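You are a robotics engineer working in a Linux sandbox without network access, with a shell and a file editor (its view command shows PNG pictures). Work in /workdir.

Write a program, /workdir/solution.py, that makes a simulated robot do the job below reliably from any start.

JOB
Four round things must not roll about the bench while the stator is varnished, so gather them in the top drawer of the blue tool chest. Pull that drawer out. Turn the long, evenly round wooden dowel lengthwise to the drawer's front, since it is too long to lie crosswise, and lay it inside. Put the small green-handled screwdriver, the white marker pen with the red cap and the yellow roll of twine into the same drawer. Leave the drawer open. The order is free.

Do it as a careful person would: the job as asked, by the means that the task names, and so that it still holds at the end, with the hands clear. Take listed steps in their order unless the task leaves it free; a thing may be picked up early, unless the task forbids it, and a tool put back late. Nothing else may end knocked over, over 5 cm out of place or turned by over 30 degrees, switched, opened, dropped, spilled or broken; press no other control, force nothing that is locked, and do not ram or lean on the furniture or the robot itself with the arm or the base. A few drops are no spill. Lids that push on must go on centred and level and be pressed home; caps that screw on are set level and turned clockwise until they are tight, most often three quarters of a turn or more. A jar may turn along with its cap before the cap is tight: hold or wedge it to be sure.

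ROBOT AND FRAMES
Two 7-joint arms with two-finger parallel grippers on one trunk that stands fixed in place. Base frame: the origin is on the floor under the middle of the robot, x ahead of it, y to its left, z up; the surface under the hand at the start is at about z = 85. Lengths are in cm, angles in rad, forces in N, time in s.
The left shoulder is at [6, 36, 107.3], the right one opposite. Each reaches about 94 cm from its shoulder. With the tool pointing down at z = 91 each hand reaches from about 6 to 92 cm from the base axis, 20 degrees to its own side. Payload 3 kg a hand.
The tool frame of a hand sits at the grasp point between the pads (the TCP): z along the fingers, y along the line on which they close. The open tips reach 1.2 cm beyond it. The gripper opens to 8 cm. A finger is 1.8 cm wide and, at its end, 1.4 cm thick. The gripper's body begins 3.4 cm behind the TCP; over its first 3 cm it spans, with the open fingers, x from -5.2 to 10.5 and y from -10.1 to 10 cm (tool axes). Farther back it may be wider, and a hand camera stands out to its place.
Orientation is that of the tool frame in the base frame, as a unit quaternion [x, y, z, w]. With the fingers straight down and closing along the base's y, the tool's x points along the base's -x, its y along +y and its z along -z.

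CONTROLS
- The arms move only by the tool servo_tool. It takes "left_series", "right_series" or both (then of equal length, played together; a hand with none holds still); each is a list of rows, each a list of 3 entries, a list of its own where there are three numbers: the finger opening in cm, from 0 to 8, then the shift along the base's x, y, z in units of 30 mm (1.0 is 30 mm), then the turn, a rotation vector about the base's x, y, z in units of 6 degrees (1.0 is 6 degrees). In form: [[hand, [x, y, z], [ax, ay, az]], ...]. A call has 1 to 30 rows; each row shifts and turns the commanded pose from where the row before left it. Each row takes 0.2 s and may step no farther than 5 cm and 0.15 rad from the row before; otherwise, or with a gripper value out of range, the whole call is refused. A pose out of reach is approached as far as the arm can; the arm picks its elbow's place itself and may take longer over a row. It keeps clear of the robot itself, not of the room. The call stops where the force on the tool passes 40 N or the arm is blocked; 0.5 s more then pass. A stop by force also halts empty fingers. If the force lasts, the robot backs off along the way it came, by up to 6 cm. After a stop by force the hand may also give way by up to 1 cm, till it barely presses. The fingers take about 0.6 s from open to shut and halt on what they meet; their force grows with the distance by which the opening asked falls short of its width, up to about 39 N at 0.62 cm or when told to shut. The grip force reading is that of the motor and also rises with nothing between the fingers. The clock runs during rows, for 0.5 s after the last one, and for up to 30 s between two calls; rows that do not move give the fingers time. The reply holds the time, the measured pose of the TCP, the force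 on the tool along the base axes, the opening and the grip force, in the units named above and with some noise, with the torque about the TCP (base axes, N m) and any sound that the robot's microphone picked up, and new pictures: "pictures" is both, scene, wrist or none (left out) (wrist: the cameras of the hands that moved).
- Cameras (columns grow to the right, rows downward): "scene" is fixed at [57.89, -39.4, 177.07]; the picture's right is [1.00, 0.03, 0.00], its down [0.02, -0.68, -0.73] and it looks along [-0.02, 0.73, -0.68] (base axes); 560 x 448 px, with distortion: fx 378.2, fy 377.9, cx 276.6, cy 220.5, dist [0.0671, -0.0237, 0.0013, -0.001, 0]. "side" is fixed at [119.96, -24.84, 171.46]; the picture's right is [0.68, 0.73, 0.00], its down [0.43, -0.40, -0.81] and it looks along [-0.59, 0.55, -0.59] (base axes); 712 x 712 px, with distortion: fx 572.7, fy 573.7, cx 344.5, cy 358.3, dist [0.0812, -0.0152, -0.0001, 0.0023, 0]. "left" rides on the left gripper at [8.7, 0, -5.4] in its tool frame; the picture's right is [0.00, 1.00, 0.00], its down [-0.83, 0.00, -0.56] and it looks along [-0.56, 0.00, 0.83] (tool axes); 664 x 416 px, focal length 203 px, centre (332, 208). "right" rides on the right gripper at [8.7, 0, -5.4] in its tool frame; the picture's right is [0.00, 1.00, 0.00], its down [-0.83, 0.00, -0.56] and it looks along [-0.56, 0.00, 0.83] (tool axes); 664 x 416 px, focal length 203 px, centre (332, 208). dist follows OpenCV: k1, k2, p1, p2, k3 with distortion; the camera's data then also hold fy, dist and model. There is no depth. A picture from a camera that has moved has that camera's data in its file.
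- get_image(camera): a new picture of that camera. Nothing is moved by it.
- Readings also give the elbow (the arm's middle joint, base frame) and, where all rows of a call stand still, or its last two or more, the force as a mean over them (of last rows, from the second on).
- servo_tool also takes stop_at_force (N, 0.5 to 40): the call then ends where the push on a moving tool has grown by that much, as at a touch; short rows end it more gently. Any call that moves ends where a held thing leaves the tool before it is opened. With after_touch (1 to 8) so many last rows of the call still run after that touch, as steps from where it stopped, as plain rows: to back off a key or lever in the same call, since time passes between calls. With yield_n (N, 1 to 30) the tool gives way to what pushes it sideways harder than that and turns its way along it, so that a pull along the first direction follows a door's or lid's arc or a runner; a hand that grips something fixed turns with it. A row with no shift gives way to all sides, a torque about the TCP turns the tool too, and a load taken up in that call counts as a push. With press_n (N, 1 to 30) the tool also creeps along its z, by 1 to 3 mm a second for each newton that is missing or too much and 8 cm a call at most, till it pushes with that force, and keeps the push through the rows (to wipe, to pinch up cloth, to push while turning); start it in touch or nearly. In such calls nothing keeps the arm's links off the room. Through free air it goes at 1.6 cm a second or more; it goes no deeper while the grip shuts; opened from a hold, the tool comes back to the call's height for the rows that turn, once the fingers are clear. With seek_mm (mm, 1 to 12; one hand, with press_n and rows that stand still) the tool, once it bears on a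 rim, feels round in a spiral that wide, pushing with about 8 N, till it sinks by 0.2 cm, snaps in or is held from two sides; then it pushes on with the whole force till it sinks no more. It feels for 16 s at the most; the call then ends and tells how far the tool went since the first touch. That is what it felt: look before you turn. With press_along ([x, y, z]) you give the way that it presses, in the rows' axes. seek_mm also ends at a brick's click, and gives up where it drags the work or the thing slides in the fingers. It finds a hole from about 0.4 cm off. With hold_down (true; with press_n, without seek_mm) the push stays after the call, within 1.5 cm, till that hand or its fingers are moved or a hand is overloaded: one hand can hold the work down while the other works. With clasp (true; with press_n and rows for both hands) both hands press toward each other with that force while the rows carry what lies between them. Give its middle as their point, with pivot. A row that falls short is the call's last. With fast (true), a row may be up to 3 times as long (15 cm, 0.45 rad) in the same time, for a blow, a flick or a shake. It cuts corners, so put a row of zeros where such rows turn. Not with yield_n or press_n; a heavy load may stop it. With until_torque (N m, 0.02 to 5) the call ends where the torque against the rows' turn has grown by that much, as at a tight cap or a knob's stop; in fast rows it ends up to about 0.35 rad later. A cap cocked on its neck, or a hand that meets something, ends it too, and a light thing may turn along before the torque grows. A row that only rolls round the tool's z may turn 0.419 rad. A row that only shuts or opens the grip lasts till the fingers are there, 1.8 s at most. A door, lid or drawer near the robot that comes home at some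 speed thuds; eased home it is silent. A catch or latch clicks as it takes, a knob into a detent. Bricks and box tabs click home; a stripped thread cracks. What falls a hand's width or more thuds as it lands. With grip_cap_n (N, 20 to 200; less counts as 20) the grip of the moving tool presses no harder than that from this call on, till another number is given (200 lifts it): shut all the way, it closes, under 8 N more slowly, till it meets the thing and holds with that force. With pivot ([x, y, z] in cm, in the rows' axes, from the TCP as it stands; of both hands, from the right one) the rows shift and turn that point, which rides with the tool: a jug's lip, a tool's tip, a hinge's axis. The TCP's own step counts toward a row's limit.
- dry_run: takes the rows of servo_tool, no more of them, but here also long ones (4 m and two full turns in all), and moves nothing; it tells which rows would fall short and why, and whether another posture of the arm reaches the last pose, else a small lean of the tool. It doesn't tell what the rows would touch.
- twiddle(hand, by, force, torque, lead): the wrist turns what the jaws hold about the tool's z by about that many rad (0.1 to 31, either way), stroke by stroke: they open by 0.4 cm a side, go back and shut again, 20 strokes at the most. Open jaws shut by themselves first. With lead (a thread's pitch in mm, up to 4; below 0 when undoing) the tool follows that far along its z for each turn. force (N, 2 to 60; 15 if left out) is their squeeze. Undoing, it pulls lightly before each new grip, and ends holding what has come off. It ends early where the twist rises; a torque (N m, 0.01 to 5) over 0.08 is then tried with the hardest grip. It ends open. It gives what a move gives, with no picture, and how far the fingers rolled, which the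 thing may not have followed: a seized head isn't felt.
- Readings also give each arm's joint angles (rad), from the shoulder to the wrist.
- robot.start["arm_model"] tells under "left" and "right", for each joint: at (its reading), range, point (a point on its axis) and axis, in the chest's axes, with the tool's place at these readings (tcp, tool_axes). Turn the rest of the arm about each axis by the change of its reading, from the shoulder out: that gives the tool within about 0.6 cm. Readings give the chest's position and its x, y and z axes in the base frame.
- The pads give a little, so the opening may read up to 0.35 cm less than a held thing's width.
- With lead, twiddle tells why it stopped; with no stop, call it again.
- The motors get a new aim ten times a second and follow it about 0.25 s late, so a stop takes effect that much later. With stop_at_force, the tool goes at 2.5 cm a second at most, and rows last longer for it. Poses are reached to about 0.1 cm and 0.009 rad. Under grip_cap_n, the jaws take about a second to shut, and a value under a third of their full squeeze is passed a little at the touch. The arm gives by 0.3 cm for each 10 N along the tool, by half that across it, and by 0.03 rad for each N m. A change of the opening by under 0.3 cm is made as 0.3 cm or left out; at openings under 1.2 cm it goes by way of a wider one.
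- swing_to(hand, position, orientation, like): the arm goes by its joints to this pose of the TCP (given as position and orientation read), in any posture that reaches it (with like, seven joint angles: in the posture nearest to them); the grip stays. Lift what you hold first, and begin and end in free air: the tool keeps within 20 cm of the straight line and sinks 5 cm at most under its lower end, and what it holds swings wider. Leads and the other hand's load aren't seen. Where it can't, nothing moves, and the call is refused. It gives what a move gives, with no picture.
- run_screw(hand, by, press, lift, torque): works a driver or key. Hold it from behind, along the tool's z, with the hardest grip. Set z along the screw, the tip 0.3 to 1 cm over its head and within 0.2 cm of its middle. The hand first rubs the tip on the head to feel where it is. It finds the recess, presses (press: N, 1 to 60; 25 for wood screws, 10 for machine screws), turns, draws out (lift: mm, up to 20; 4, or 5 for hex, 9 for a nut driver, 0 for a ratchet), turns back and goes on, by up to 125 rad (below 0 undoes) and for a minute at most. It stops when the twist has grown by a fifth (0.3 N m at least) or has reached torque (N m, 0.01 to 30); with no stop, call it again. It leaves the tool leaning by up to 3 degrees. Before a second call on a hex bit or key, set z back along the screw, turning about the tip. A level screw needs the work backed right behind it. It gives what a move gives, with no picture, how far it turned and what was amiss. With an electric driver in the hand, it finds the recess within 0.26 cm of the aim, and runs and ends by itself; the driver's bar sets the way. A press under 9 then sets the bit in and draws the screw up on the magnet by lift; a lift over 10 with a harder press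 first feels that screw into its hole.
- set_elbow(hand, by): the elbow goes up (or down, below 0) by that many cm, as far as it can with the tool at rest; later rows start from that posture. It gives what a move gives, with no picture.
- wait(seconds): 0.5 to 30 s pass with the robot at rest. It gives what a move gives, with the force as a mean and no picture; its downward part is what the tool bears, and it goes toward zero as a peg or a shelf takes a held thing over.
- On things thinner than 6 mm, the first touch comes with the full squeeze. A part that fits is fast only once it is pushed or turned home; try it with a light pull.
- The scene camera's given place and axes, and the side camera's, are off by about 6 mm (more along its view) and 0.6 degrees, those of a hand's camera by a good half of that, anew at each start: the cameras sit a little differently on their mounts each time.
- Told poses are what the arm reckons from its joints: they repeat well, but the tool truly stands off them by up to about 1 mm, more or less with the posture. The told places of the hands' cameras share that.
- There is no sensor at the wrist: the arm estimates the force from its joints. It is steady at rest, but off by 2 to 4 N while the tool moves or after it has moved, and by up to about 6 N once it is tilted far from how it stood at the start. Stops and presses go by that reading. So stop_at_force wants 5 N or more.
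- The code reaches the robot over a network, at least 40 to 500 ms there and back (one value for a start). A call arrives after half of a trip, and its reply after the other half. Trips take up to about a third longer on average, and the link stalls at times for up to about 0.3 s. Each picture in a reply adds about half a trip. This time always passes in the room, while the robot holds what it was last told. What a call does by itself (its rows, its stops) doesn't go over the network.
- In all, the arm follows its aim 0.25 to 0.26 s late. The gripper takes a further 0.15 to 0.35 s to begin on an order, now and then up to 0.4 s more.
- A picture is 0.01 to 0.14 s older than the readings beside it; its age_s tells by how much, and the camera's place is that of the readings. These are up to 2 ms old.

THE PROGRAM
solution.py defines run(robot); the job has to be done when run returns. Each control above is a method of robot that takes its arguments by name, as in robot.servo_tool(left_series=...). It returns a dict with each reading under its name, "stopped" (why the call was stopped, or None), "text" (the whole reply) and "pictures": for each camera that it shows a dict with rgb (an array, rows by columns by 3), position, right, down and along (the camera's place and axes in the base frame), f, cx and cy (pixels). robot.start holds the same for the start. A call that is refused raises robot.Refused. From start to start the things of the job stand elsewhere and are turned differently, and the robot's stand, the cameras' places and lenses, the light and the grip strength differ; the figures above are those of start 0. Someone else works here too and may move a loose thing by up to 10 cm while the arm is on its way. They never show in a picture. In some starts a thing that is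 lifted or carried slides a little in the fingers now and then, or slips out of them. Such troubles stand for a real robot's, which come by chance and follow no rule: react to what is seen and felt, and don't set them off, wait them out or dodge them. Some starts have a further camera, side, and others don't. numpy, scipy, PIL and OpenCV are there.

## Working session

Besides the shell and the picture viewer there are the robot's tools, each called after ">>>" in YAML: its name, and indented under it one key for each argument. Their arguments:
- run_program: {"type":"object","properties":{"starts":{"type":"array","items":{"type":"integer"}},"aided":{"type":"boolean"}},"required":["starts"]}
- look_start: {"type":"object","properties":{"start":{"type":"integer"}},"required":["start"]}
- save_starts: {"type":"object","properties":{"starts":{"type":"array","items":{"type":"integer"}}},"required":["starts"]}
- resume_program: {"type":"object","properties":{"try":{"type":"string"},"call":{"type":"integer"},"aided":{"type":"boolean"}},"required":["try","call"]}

Start 0 reads:
time_s: 0.0
left_position: [31.72, 45.26, 133.2]
left_orientation: [0.0, 1.0, 0.001, 0.0]
left_contact_force: [0.0, 0.0, 0.0]
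left_ft_torque: [0.0, 0.0, 0.0]
left_finger_gap: 7.99
left_grip_force: 0.0
left_joint angles: [-0.051, -0.792, -0.148, 2.073, -0.11, 1.854, -0.185]
left_elbow: [-10.81, 36.4, 135.29]
right_position: [33.2, 5.14, 139.72]
right_orientation: [0.0, 1.0, -0.001, -0.001]
right_contact_force: [0.0, 0.0, 0.0]
right_ft_torque: [0.0, 0.0, 0.0]
right_finger_gap: 7.99
right_grip_force: 0.1
right_joint angles: [0.934, -0.019, 0.052, 1.227, 0.002, 1.936, 0.986]
right_elbow: [10.21, -29.58, 139.08]
chest position: [-0.01, 0.01, 107.31]
chest axes: [[1.0, 0.0, 0.0], [0.0, 1.0, 0.0], [0.0, 0.0, 1.0]]
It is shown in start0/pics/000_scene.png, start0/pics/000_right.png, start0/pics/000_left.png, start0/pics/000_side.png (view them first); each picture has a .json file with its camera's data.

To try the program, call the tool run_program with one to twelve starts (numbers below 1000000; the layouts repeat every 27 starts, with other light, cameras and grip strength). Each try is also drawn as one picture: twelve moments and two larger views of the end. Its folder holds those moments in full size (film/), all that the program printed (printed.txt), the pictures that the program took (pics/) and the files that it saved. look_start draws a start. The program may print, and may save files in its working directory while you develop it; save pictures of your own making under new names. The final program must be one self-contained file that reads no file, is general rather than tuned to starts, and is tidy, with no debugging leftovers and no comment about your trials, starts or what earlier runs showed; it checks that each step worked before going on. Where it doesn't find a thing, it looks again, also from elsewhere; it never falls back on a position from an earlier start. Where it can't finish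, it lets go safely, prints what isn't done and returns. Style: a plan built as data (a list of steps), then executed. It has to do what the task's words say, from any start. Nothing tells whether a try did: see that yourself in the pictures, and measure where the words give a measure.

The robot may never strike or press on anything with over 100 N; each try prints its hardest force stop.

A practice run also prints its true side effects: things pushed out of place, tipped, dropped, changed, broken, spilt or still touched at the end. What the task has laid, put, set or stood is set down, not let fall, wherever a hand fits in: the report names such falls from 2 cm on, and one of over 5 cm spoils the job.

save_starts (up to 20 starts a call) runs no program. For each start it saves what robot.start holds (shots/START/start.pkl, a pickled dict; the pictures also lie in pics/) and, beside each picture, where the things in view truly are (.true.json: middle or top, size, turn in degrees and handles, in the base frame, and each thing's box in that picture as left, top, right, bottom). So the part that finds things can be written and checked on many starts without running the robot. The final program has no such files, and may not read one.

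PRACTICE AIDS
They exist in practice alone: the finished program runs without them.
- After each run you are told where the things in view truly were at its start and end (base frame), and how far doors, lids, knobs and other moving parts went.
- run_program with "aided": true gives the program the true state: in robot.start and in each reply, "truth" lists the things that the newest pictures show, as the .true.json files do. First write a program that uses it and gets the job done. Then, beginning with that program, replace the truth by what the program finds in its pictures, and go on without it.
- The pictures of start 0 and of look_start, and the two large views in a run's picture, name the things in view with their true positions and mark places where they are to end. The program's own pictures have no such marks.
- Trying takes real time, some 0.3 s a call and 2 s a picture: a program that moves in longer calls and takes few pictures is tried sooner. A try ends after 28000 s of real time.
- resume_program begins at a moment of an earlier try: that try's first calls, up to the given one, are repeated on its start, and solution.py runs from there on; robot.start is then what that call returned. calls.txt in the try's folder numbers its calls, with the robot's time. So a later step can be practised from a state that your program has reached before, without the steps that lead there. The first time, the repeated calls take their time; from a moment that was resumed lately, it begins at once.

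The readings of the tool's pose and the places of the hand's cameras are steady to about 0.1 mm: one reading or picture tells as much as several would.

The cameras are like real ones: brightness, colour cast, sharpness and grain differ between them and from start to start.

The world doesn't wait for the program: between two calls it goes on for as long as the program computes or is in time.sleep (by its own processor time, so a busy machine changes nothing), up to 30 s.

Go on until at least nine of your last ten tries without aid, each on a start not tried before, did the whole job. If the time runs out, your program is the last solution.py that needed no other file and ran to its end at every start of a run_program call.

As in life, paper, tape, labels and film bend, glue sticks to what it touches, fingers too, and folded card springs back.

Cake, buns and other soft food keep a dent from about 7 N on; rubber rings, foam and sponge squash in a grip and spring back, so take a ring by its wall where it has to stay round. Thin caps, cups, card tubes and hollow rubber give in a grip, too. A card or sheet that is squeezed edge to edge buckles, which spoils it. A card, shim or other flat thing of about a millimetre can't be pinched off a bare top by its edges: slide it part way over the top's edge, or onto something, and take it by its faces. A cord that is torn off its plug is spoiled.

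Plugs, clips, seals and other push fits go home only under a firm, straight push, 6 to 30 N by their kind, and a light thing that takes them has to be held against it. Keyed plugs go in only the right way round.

```bash
cd /workdir; ls -laR . | head -50; nproc; free -g; python3 -c "import cv2, scipy, numpy, sys; print(cv2.__version__, scipy.__version__, numpy.__version__, sys.version)"; pip list 2>/dev/null
```

```text
.:
total 16
drwxr-xr-x  4 agent agent 4096 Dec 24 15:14 .
drwxr-xr-x 22 root  root  4096 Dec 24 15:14 ..
drwxr-xr-x  2 agent agent 4096 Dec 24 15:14 pics
drwxr-xr-x  3 agent agent 4096 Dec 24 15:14 start0

./pics:
total 8
drwxr-xr-x 2 agent agent 4096 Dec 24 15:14 .
drwxr-xr-x 4 agent agent 4096 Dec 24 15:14 ..

./start0:
total 12
drwxr-xr-x 3 agent agent 4096 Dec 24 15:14 .
drwxr-xr-x 4 agent agent 4096 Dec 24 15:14 ..
drwxr-xr-x 2 agent agent 4096 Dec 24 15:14 pics

./start0/pics:
total 1888
drwxr-xr-x 2 agent agent   4096 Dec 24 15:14 .
drwxr-xr-x 3 agent agent   4096 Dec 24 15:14 ..
-rw-r--r-- 1 agent agent    191 Jan  1  1970 000_left.json
-rw-r--r-- 1 agent agent 382357 Jan  1  1970 000_left.png
-rw-r--r-- 1 agent agent    193 Jan  1  1970 000_right.json
-rw-r--r-- 1 agent agent 429543 Jan  1  1970 000_right.png
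-rw-r--r-- 1 agent agent    273 Jan  1  1970 000_scene.json
-rw-r--r-- 1 agent agent 422462 Jan  1  1970 000_scene.png
-rw-r--r-- 1 agent agent    275 Jan  1  1970 000_side.json
-rw-r--r-- 1 agent agent 666447 Jan  1  1970 000_side.png
2
               total        used        free      shared  buff/cache   available
Mem:               3           0           3           0           0           3
Swap:              0           0           0
4.12.0 1.16.1 2.3.5 3.13.15 (main, Aug  5 2026, 12:25:43) [GCC 15.3.0]
```

View /workdir/start0/pics/000_scene.png

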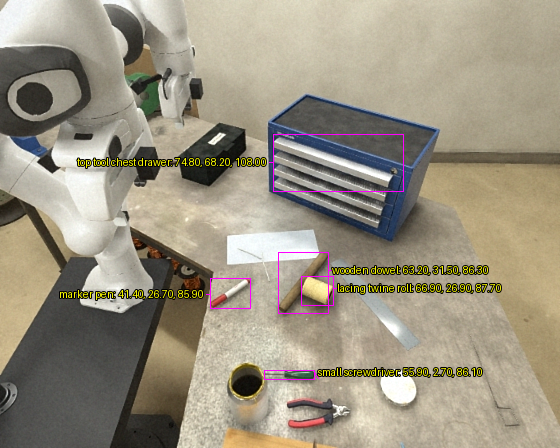

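View /workdir/start0/pics/000_side.png

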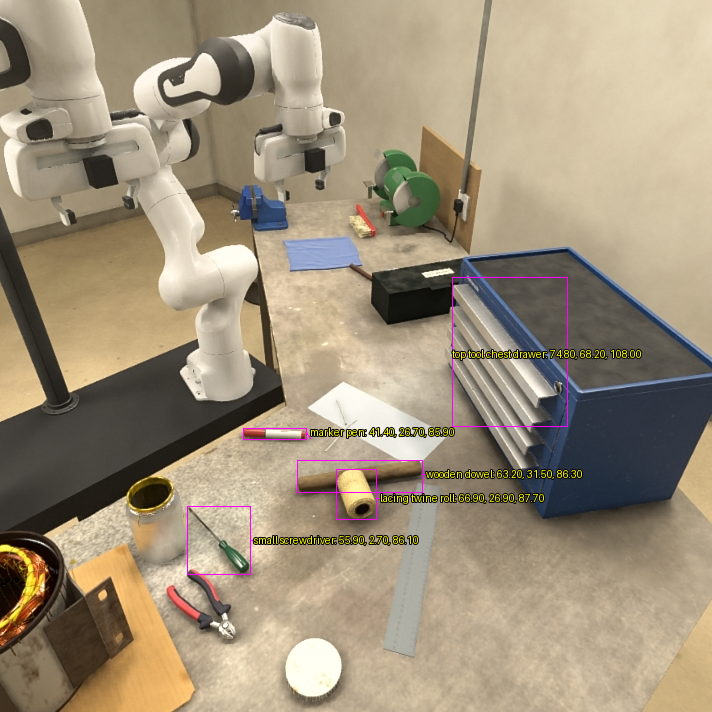

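View /workdir/start0/pics/000_left.png

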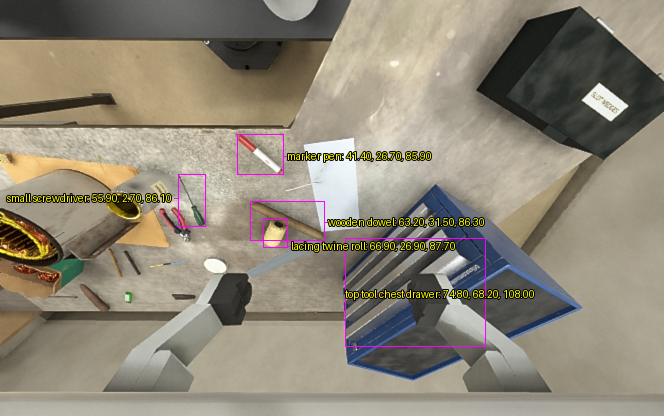

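View /workdir/start0/pics/000_right.png

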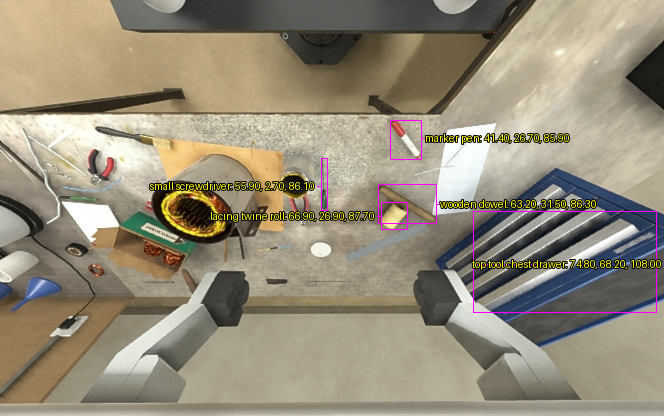

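>>> save_starts:
  starts: [0,1,2,3,4,5,6,7,8,9,10,11,12,13,14,15,16,17,18,19]

```text
shots/0: start.pkl, pics/000_scene.true.json, pics/000_right.true.json, pics/000_left.true.json, pics/000_side.true.json
shots/1: start.pkl, pics/000_scene.true.json, pics/000_right.true.json, pics/000_left.true.json, pics/000_side.true.json
shots/2: start.pkl, pics/000_scene.true.json, pics/000_right.true.json, pics/000_left.true.json, pics/000_side.true.json
shots/3: start.pkl, pics/000_scene.true.json, pics/000_right.true.json, pics/000_left.true.json, pics/000_side.true.json
shots/4: start.pkl, pics/000_scene.true.json, pics/000_right.true.json, pics/000_left.true.json, pics/000_side.true.json
shots/5: start.pkl, pics/000_scene.true.json, pics/000_right.true.json, pics/000_left.true.json, pics/000_side.true.json
shots/6: start.pkl, pics/000_scene.true.json, pics/000_right.true.json, pics/000_left.true.json, pics/000_side.true.json
shots/7: start.pkl, pics/000_scene.true.json, pics/000_right.true.json, pics/000_left.true.json, pics/000_side.true.json
shots/8: start.pkl, pics/000_scene.true.json, pics/000_right.true.json, pics/000_left.true.json, pics/000_side.true.json
shots/9: start.pkl, pics/000_scene.true.json, pics/000_right.true.json, pics/000_left.true.json, pics/000_side.true.json
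shots/10: start.pkl, pics/000_scene.true.json, pics/000_right.true.json, pics/000_left.true.json, pics/000_side.true.json
shots/11: start.pkl, pics/000_scene.true.json, pics/000_right.true.json, pics/000_left.true.json, pics/000_side.true.json
shots/12: start.pkl, pics/000_scene.true.json, pics/000_right.true.json, pics/000_left.true.json, pics/000_side.true.json
shots/13: start.pkl, pics/000_scene.true.json, pics/000_right.true.json, pics/000_left.true.json, pics/000_side.true.json
shots/14: start.pkl, pics/000_scene.true.json, pics/000_right.true.json, pics/000_left.true.json, pics/000_side.true.json
shots/15: start.pkl, pics/000_scene.true.json, pics/000_right.true.json, pics/000_left.true.json, pics/000_side.true.json
shots/16: start.pkl, pics/000_scene.true.json, pics/000_right.true.json, pics/000_left.true.json, pics/000_side.true.json
shots/17: start.pkl, pics/000_scene.true.json, pics/000_right.true.json, pics/000_left.true.json, pics/000_side.true.json
shots/18: start.pkl, pics/000_scene.true.json, pics/000_right.true.json, pics/000_left.true.json, pics/000_side.true.json
shots/19: start.pkl, pics/000_scene.true.json, pics/000_right.true.json, pics/000_left.true.json, pics/000_side.true.json
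```

```bash
cd /workdir; cat start0/pics/*.json; ls; ls shots | head -30; ls -la shots/0 shots/0/*
```

```text
{"position": [22.96, 45.21, 138.51], "right": [-0.0016, 1.0, 0.0001], "down": [0.827, 0.0013, 0.5622], "along": [0.5623, 0.0009, -0.827], "f": 203.4, "cx": 332.0, "cy": 208.0, "age_s": 0.051}{"position": [24.54, 5.03, 145.0], "right": [-0.0007, 1.0, -0.0023], "down": [0.8279, 0.0018, 0.5608], "along": [0.5608, -0.0016, -0.8279], "f": 203.4, "cx": 332.0, "cy": 208.0, "age_s": 0.044}{"position": [57.89, -39.4, 177.07], "right": [0.9995, 0.0305, 0.0], "down": [0.0208, -0.6823, -0.7308], "along": [-0.0223, 0.7304, -0.6826], "f": 378.2, "cx": 276.6, "cy": 220.5, "fy": 377.9, "dist": [0.0671, -0.0237, 0.0013, -0.001, 0], "model": "radial", "age_s": 0.078}{"position": [119.96, -24.84, 171.46], "right": [0.6813, 0.732, 0.0], "down": [0.4285, -0.3989, -0.8107], "along": [-0.5934, 0.5524, -0.5854], "f": 572.7, "cx": 344.5, "cy": 358.3, "fy": 573.7, "dist": [0.0812, -0.0152, -0.0001, 0.0023, 0], "model": "radial", "age_s": 0.085}pics
shots
start0
0
1
10
11
12
13
14
15
16
17
18
19
2
3
4
5
6
7
8
9
-rw-r--r-- 1 agent agent 3936108 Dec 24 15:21 shots/0/start.pkl

shots/0:
total 3856
drwxr-xr-x  3 agent agent    4096 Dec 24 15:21 .
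drwxr-xr-x 22 agent agent    4096 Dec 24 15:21 ..
drwxr-xr-x  2 agent agent    4096 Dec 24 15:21 pics
-rw-r--r--  1 agent agent 3936108 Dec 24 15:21 start.pkl

shots/0/pics:
total 1948
drwxr-xr-x 2 agent agent   4096 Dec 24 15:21 .
drwxr-xr-x 3 agent agent   4096 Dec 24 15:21 ..
-rw-r--r-- 1 agent agent    191 Jan  1  1970 000_left.json
-rw-r--r-- 1 agent agent 388092 Jan  1  1970 000_left.png
-rw-r--r-- 1 agent agent    908 Jan  1  1970 000_left.true.json
-rw-r--r-- 1 agent agent    193 Jan  1  1970 000_right.json
-rw-r--r-- 1 agent agent 436466 Jan  1  1970 000_right.png
-rw-r--r-- 1 agent agent    908 Jan  1  1970 000_right.true.json
-rw-r--r-- 1 agent agent    273 Jan  1  1970 000_scene.json
-rw-r--r-- 1 agent agent 434689 Jan  1  1970 000_scene.png
-rw-r--r-- 1 agent agent    908 Jan  1  1970 000_scene.true.json
-rw-r--r-- 1 agent agent    275 Jan  1  1970 000_side.json
-rw-r--r-- 1 agent agent 686626 Jan  1  1970 000_side.png
-rw-r--r-- 1 agent agent    908 Jan  1  1970 000_side.true.json
```

>>> save_starts:
  starts: [20,21,22,23,24,25,26,27,28,29,30,31,32,33,34,35,36,37,38,39]

```text
shots/20: start.pkl, pics/000_scene.true.json, pics/000_right.true.json, pics/000_left.true.json, pics/000_side.true.json
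shots/21: start.pkl, pics/000_scene.true.json, pics/000_right.true.json, pics/000_left.true.json, pics/000_side.true.json
shots/22: start.pkl, pics/000_scene.true.json, pics/000_right.true.json, pics/000_left.true.json, pics/000_side.true.json
shots/23: start.pkl, pics/000_scene.true.json, pics/000_right.true.json, pics/000_left.true.json, pics/000_side.true.json
shots/24: start.pkl, pics/000_scene.true.json, pics/000_right.true.json, pics/000_left.true.json, pics/000_side.true.json
shots/25: start.pkl, pics/000_scene.true.json, pics/000_right.true.json, pics/000_left.true.json, pics/000_side.true.json
shots/26: start.pkl, pics/000_scene.true.json, pics/000_right.true.json, pics/000_left.true.json, pics/000_side.true.json
shots/27: start.pkl, pics/000_scene.true.json, pics/000_right.true.json, pics/000_left.true.json, pics/000_side.true.json
shots/28: start.pkl, pics/000_scene.true.json, pics/000_right.true.json, pics/000_left.true.json, pics/000_side.true.json
shots/29: start.pkl, pics/000_scene.true.json, pics/000_right.true.json, pics/000_left.true.json, pics/000_side.true.json
shots/30: start.pkl, pics/000_scene.true.json, pics/000_right.true.json, pics/000_left.true.json, pics/000_side.true.json
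shots/31: start.pkl, pics/000_scene.true.json, pics/000_right.true.json, pics/000_left.true.json, pics/000_side.true.json
shots/32: start.pkl, pics/000_scene.true.json, pics/000_right.true.json, pics/000_left.true.json, pics/000_side.true.json
shots/33: start.pkl, pics/000_scene.true.json, pics/000_right.true.json, pics/000_left.true.json, pics/000_side.true.json
shots/34: start.pkl, pics/000_scene.true.json, pics/000_right.true.json, pics/000_left.true.json, pics/000_side.true.json
shots/35: start.pkl, pics/000_scene.true.json, pics/000_right.true.json, pics/000_left.true.json, pics/000_side.true.json
shots/36: start.pkl, pics/000_scene.true.json, pics/000_right.true.json, pics/000_left.true.json, pics/000_side.true.json
shots/37: start.pkl, pics/000_scene.true.json, pics/000_right.true.json, pics/000_left.true.json, pics/000_side.true.json
shots/38: start.pkl, pics/000_scene.true.json, pics/000_right.true.json, pics/000_left.true.json, pics/000_side.true.json
shots/39: start.pkl, pics/000_scene.true.json, pics/000_right.true.json, pics/000_left.true.json, pics/000_side.true.json
```

```bash
cd /workdir; cat shots/0/pics/000_scene.true.json; python3 -c "
import pickle, numpy as np
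s=pickle.load(open('shots/0/start.pkl','rb'))
def show(d,ind=0):
    for k,v in d.items():
        if isinstance(v,dict): print(' '*ind,k); show(v,ind+2)
        elif isinstance(v,np.ndarray) and v.size>20: print(' '*ind,k,v.shape,v.dtype)
        else: print(' '*ind,k,repr(v))
show(s)
"
```

```text
{"time_s": 0.0, "things": [{"name": "top tool chest drawer", "centre": [74.8, 68.2, 108.0], "handles": [[69.9, 60.0, 109.2]], "moves": "slides", "axis": [-0.52, -0.86, 0.0], "now": 0.0, "shut_open": [0.0, 17.5], "box": [273, 134, 403, 191]}, {"name": "wooden dowel", "centre": [63.2, 31.5, 86.3], "size": [24.9, 3.0, 2.7], "yaw": 58.0, "tilt": 16, "foot_top_z": [84.6, 88.0], "box": [278, 252, 328, 313]}, {"name": "small screwdriver", "centre": [55.9, 2.7, 86.1], "size": [18.3, 2.1, 2.1], "yaw": -179.0, "tilt": 0, "foot_top_z": [85.0, 87.1], "box": [264, 370, 314, 379]}, {"name": "marker pen", "centre": [41.4, 26.7, 85.9], "size": [13.5, 2.0, 1.8], "yaw": -136.0, "tilt": 0, "foot_top_z": [85.0, 86.8], "box": [210, 278, 250, 308]}, {"name": "lacing twine roll", "centre": [66.9, 26.9, 87.7], "size": [5.5, 5.5, 7.8], "yaw": -116.0, "tilt": 90, "foot_top_z": [84.6, 90.8], "box": [301, 276, 333, 305]}]} stopped None
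 text 'time_s: 0.0\nleft_position: [31.72, 45.26, 133.2]\nleft_orientation: [0.0, 1.0, 0.001, 0.0]\nleft_contact_force: [0.0, 0.0, 0.0]\nleft_ft_torque: [0.0, 0.0, 0.0]\nleft_finger_gap: 7.99\nleft_grip_force: 0.0\nleft_joint angles: [-0.051, -0.792, -0.148, 2.073, -0.11, 1.854, -0.185]\nleft_elbow: [-10.81, 36.4, 135.29]\nright_position: [33.2, 5.14, 139.72]\nright_orientation: [0.0, 1.0, -0.001, -0.001]\nright_contact_force: [0.0, 0.0, 0.0]\nright_ft_torque: [0.0, 0.0, 0.0]\nright_finger_gap: 7.99\nright_grip_force: 0.1\nright_joint angles: [0.934, -0.019, 0.052, 1.227, 0.002, 1.936, 0.986]\nright_elbow: [10.21, -29.58, 139.08]\nchest position: [-0.01, 0.01, 107.31]\nchest axes: [[1.0, 0.0, 0.0], [0.0, 1.0, 0.0], [0.0, 0.0, 1.0]]'
 time_s 0.0
 left_position [31.72, 45.26, 133.2]
 left_orientation [0.0, 1.0, 0.001, 0.0]
 left_contact_force [0.0, 0.0, 0.0]
 left_ft_torque [0.0, 0.0, 0.0]
 left_finger_gap 7.99
 left_grip_force 0.0
 left_joint angles [-0.051, -0.792, -0.148, 2.073, -0.11, 1.854, -0.185]
 left_elbow [-10.81, 36.4, 135.29]
 right_position [33.2, 5.14, 139.72]
 right_orientation [0.0, 1.0, -0.001, -0.001]
 right_contact_force [0.0, 0.0, 0.0]
 right_ft_torque [0.0, 0.0, 0.0]
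 right_finger_gap 7.99
 right_grip_force 0.1
 right_joint angles [0.934, -0.019, 0.052, 1.227, 0.002, 1.936, 0.986]
 right_elbow [10.21, -29.58, 139.08]
 chest position [-0.01, 0.01, 107.31]
 chest axes [[1.0, 0.0, 0.0], [0.0, 1.0, 0.0], [0.0, 0.0, 1.0]]
 pictures
   scene
     position array([ 57.89, -39.4 , 177.07])
     right array([0.9995, 0.0305, 0.    ])
     down array([ 0.0208, -0.6823, -0.7308])
     along array([-0.0223,  0.7304, -0.6826])
     f 378.2
     cx 276.6
     cy 220.5
     fy 377.9
     dist array([ 0.0671, -0.0237,  0.0013, -0.001 ,  0.    ])
     model 'radial'
     age_s 0.078
     rgb (448, 560, 3) uint8
   right
     position array([ 24.54,   5.03, 145.  ])
     right array([-7.0e-04,  1.0e+00, -2.3e-03])
     down array([0.8279, 0.0018, 0.5608])
     along array([ 0.5608, -0.0016, -0.8279])
     f 203.4
     cx 332.0
     cy 208.0
     age_s 0.044
     rgb (416, 664, 3) uint8
   left
     position array([ 22.96,  45.21, 138.51])
     right array([-1.6e-03,  1.0e+00,  1.0e-04])
     down array([0.827 , 0.0013, 0.5622])
     along array([ 0.5623,  0.0009, -0.827 ])
     f 203.4
     cx 332.0
     cy 208.0
     age_s 0.051
     rgb (416, 664, 3) uint8
   side
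     position array([119.96, -24.84, 171.46])
     right array([0.6813, 0.732 , 0.    ])
     down array([ 0.4285, -0.3989, -0.8107])
     along array([-0.5934,  0.5524, -0.5854])
     f 572.7
     cx 344.5
     cy 358.3
     fy 573.7
     dist array([ 0.0812, -0.0152, -0.0001,  0.0023,  0.    ])
     model 'radial'
     age_s 0.085
     rgb (712, 712, 3) uint8
 arm_model
   left
     at [-0.05096, -0.79151, -0.14748, 2.07293, -0.11013, 1.85284, -0.18553]
     range [[-2.86234, 2.86234], [-1.72788, 1.72788], [-2.86234, 2.86234], [0.10472, 3.03687], [-2.86234, 2.86234], [-0.57596, 3.12414], [-3.64774, 2.07694]]
     point [[6.0, 36.0, 0.0], [6.0, 36.0, 0.0], [-16.45, 34.85, 22.21], [-10.79, 36.36, 28.01], [23.05, 43.62, 46.59], [23.05, 43.62, 46.59], [31.7, 45.26, 35.89]]
     axis [[0.0, 0.0, -1.0], [-0.0509, 0.9987, 0.0], [0.7105, 0.0362, -0.7027], [-0.1536, 0.9826, -0.1046], [-0.9439, -0.1772, -0.2787], [-0.1847, 0.9828, 0.0009], [-0.0003, -0.001, 1.0]]
     slides [False, False, False, False, False, False, False]
     tcp [31.7, 45.27, 25.89]
     tool_axes [[-1.0, -0.0004, -0.0003], [-0.0004, 1.0, 0.001], [0.0003, 0.001, -1.0]]
   right
     at [0.93305, -0.0199, 0.05219, 1.22697, 0.00175, 1.93627, 0.98629]
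     range [[-2.86234, 2.86234], [-1.72788, 1.72788], [-2.86234, 2.86234], [0.10472, 3.03687], [-2.86234, 2.86234], [-0.57596, 3.12414], [-3.64774, 2.07694]]
     point [[6.0, -36.0, 0.0], [6.0, -36.0, 0.0], [5.63, -36.5, 31.59], [10.18, -29.63, 31.76], [28.38, -2.16, 53.13], [28.38, -2.16, 53.13], [33.22, 5.17, 42.41]]
     axis [[0.0, 0.0, 1.0], [-0.8034, 0.5954, 0.0], [-0.0118, -0.016, 0.9998], [-0.8334, 0.5527, -0.001], [0.5163, 0.779, 0.3558], [-0.8337, 0.5522, 0.0005], [-0.0014, -0.0012, -1.0]]
     slides [False, False, False, False, False, False, False]
     tcp [33.21, 5.15, 32.41]
     tool_axes [[-1.0, 0.0006, 0.0014], [0.0006, 1.0, -0.0012], [-0.0014, -0.0012, -1.0]]
```

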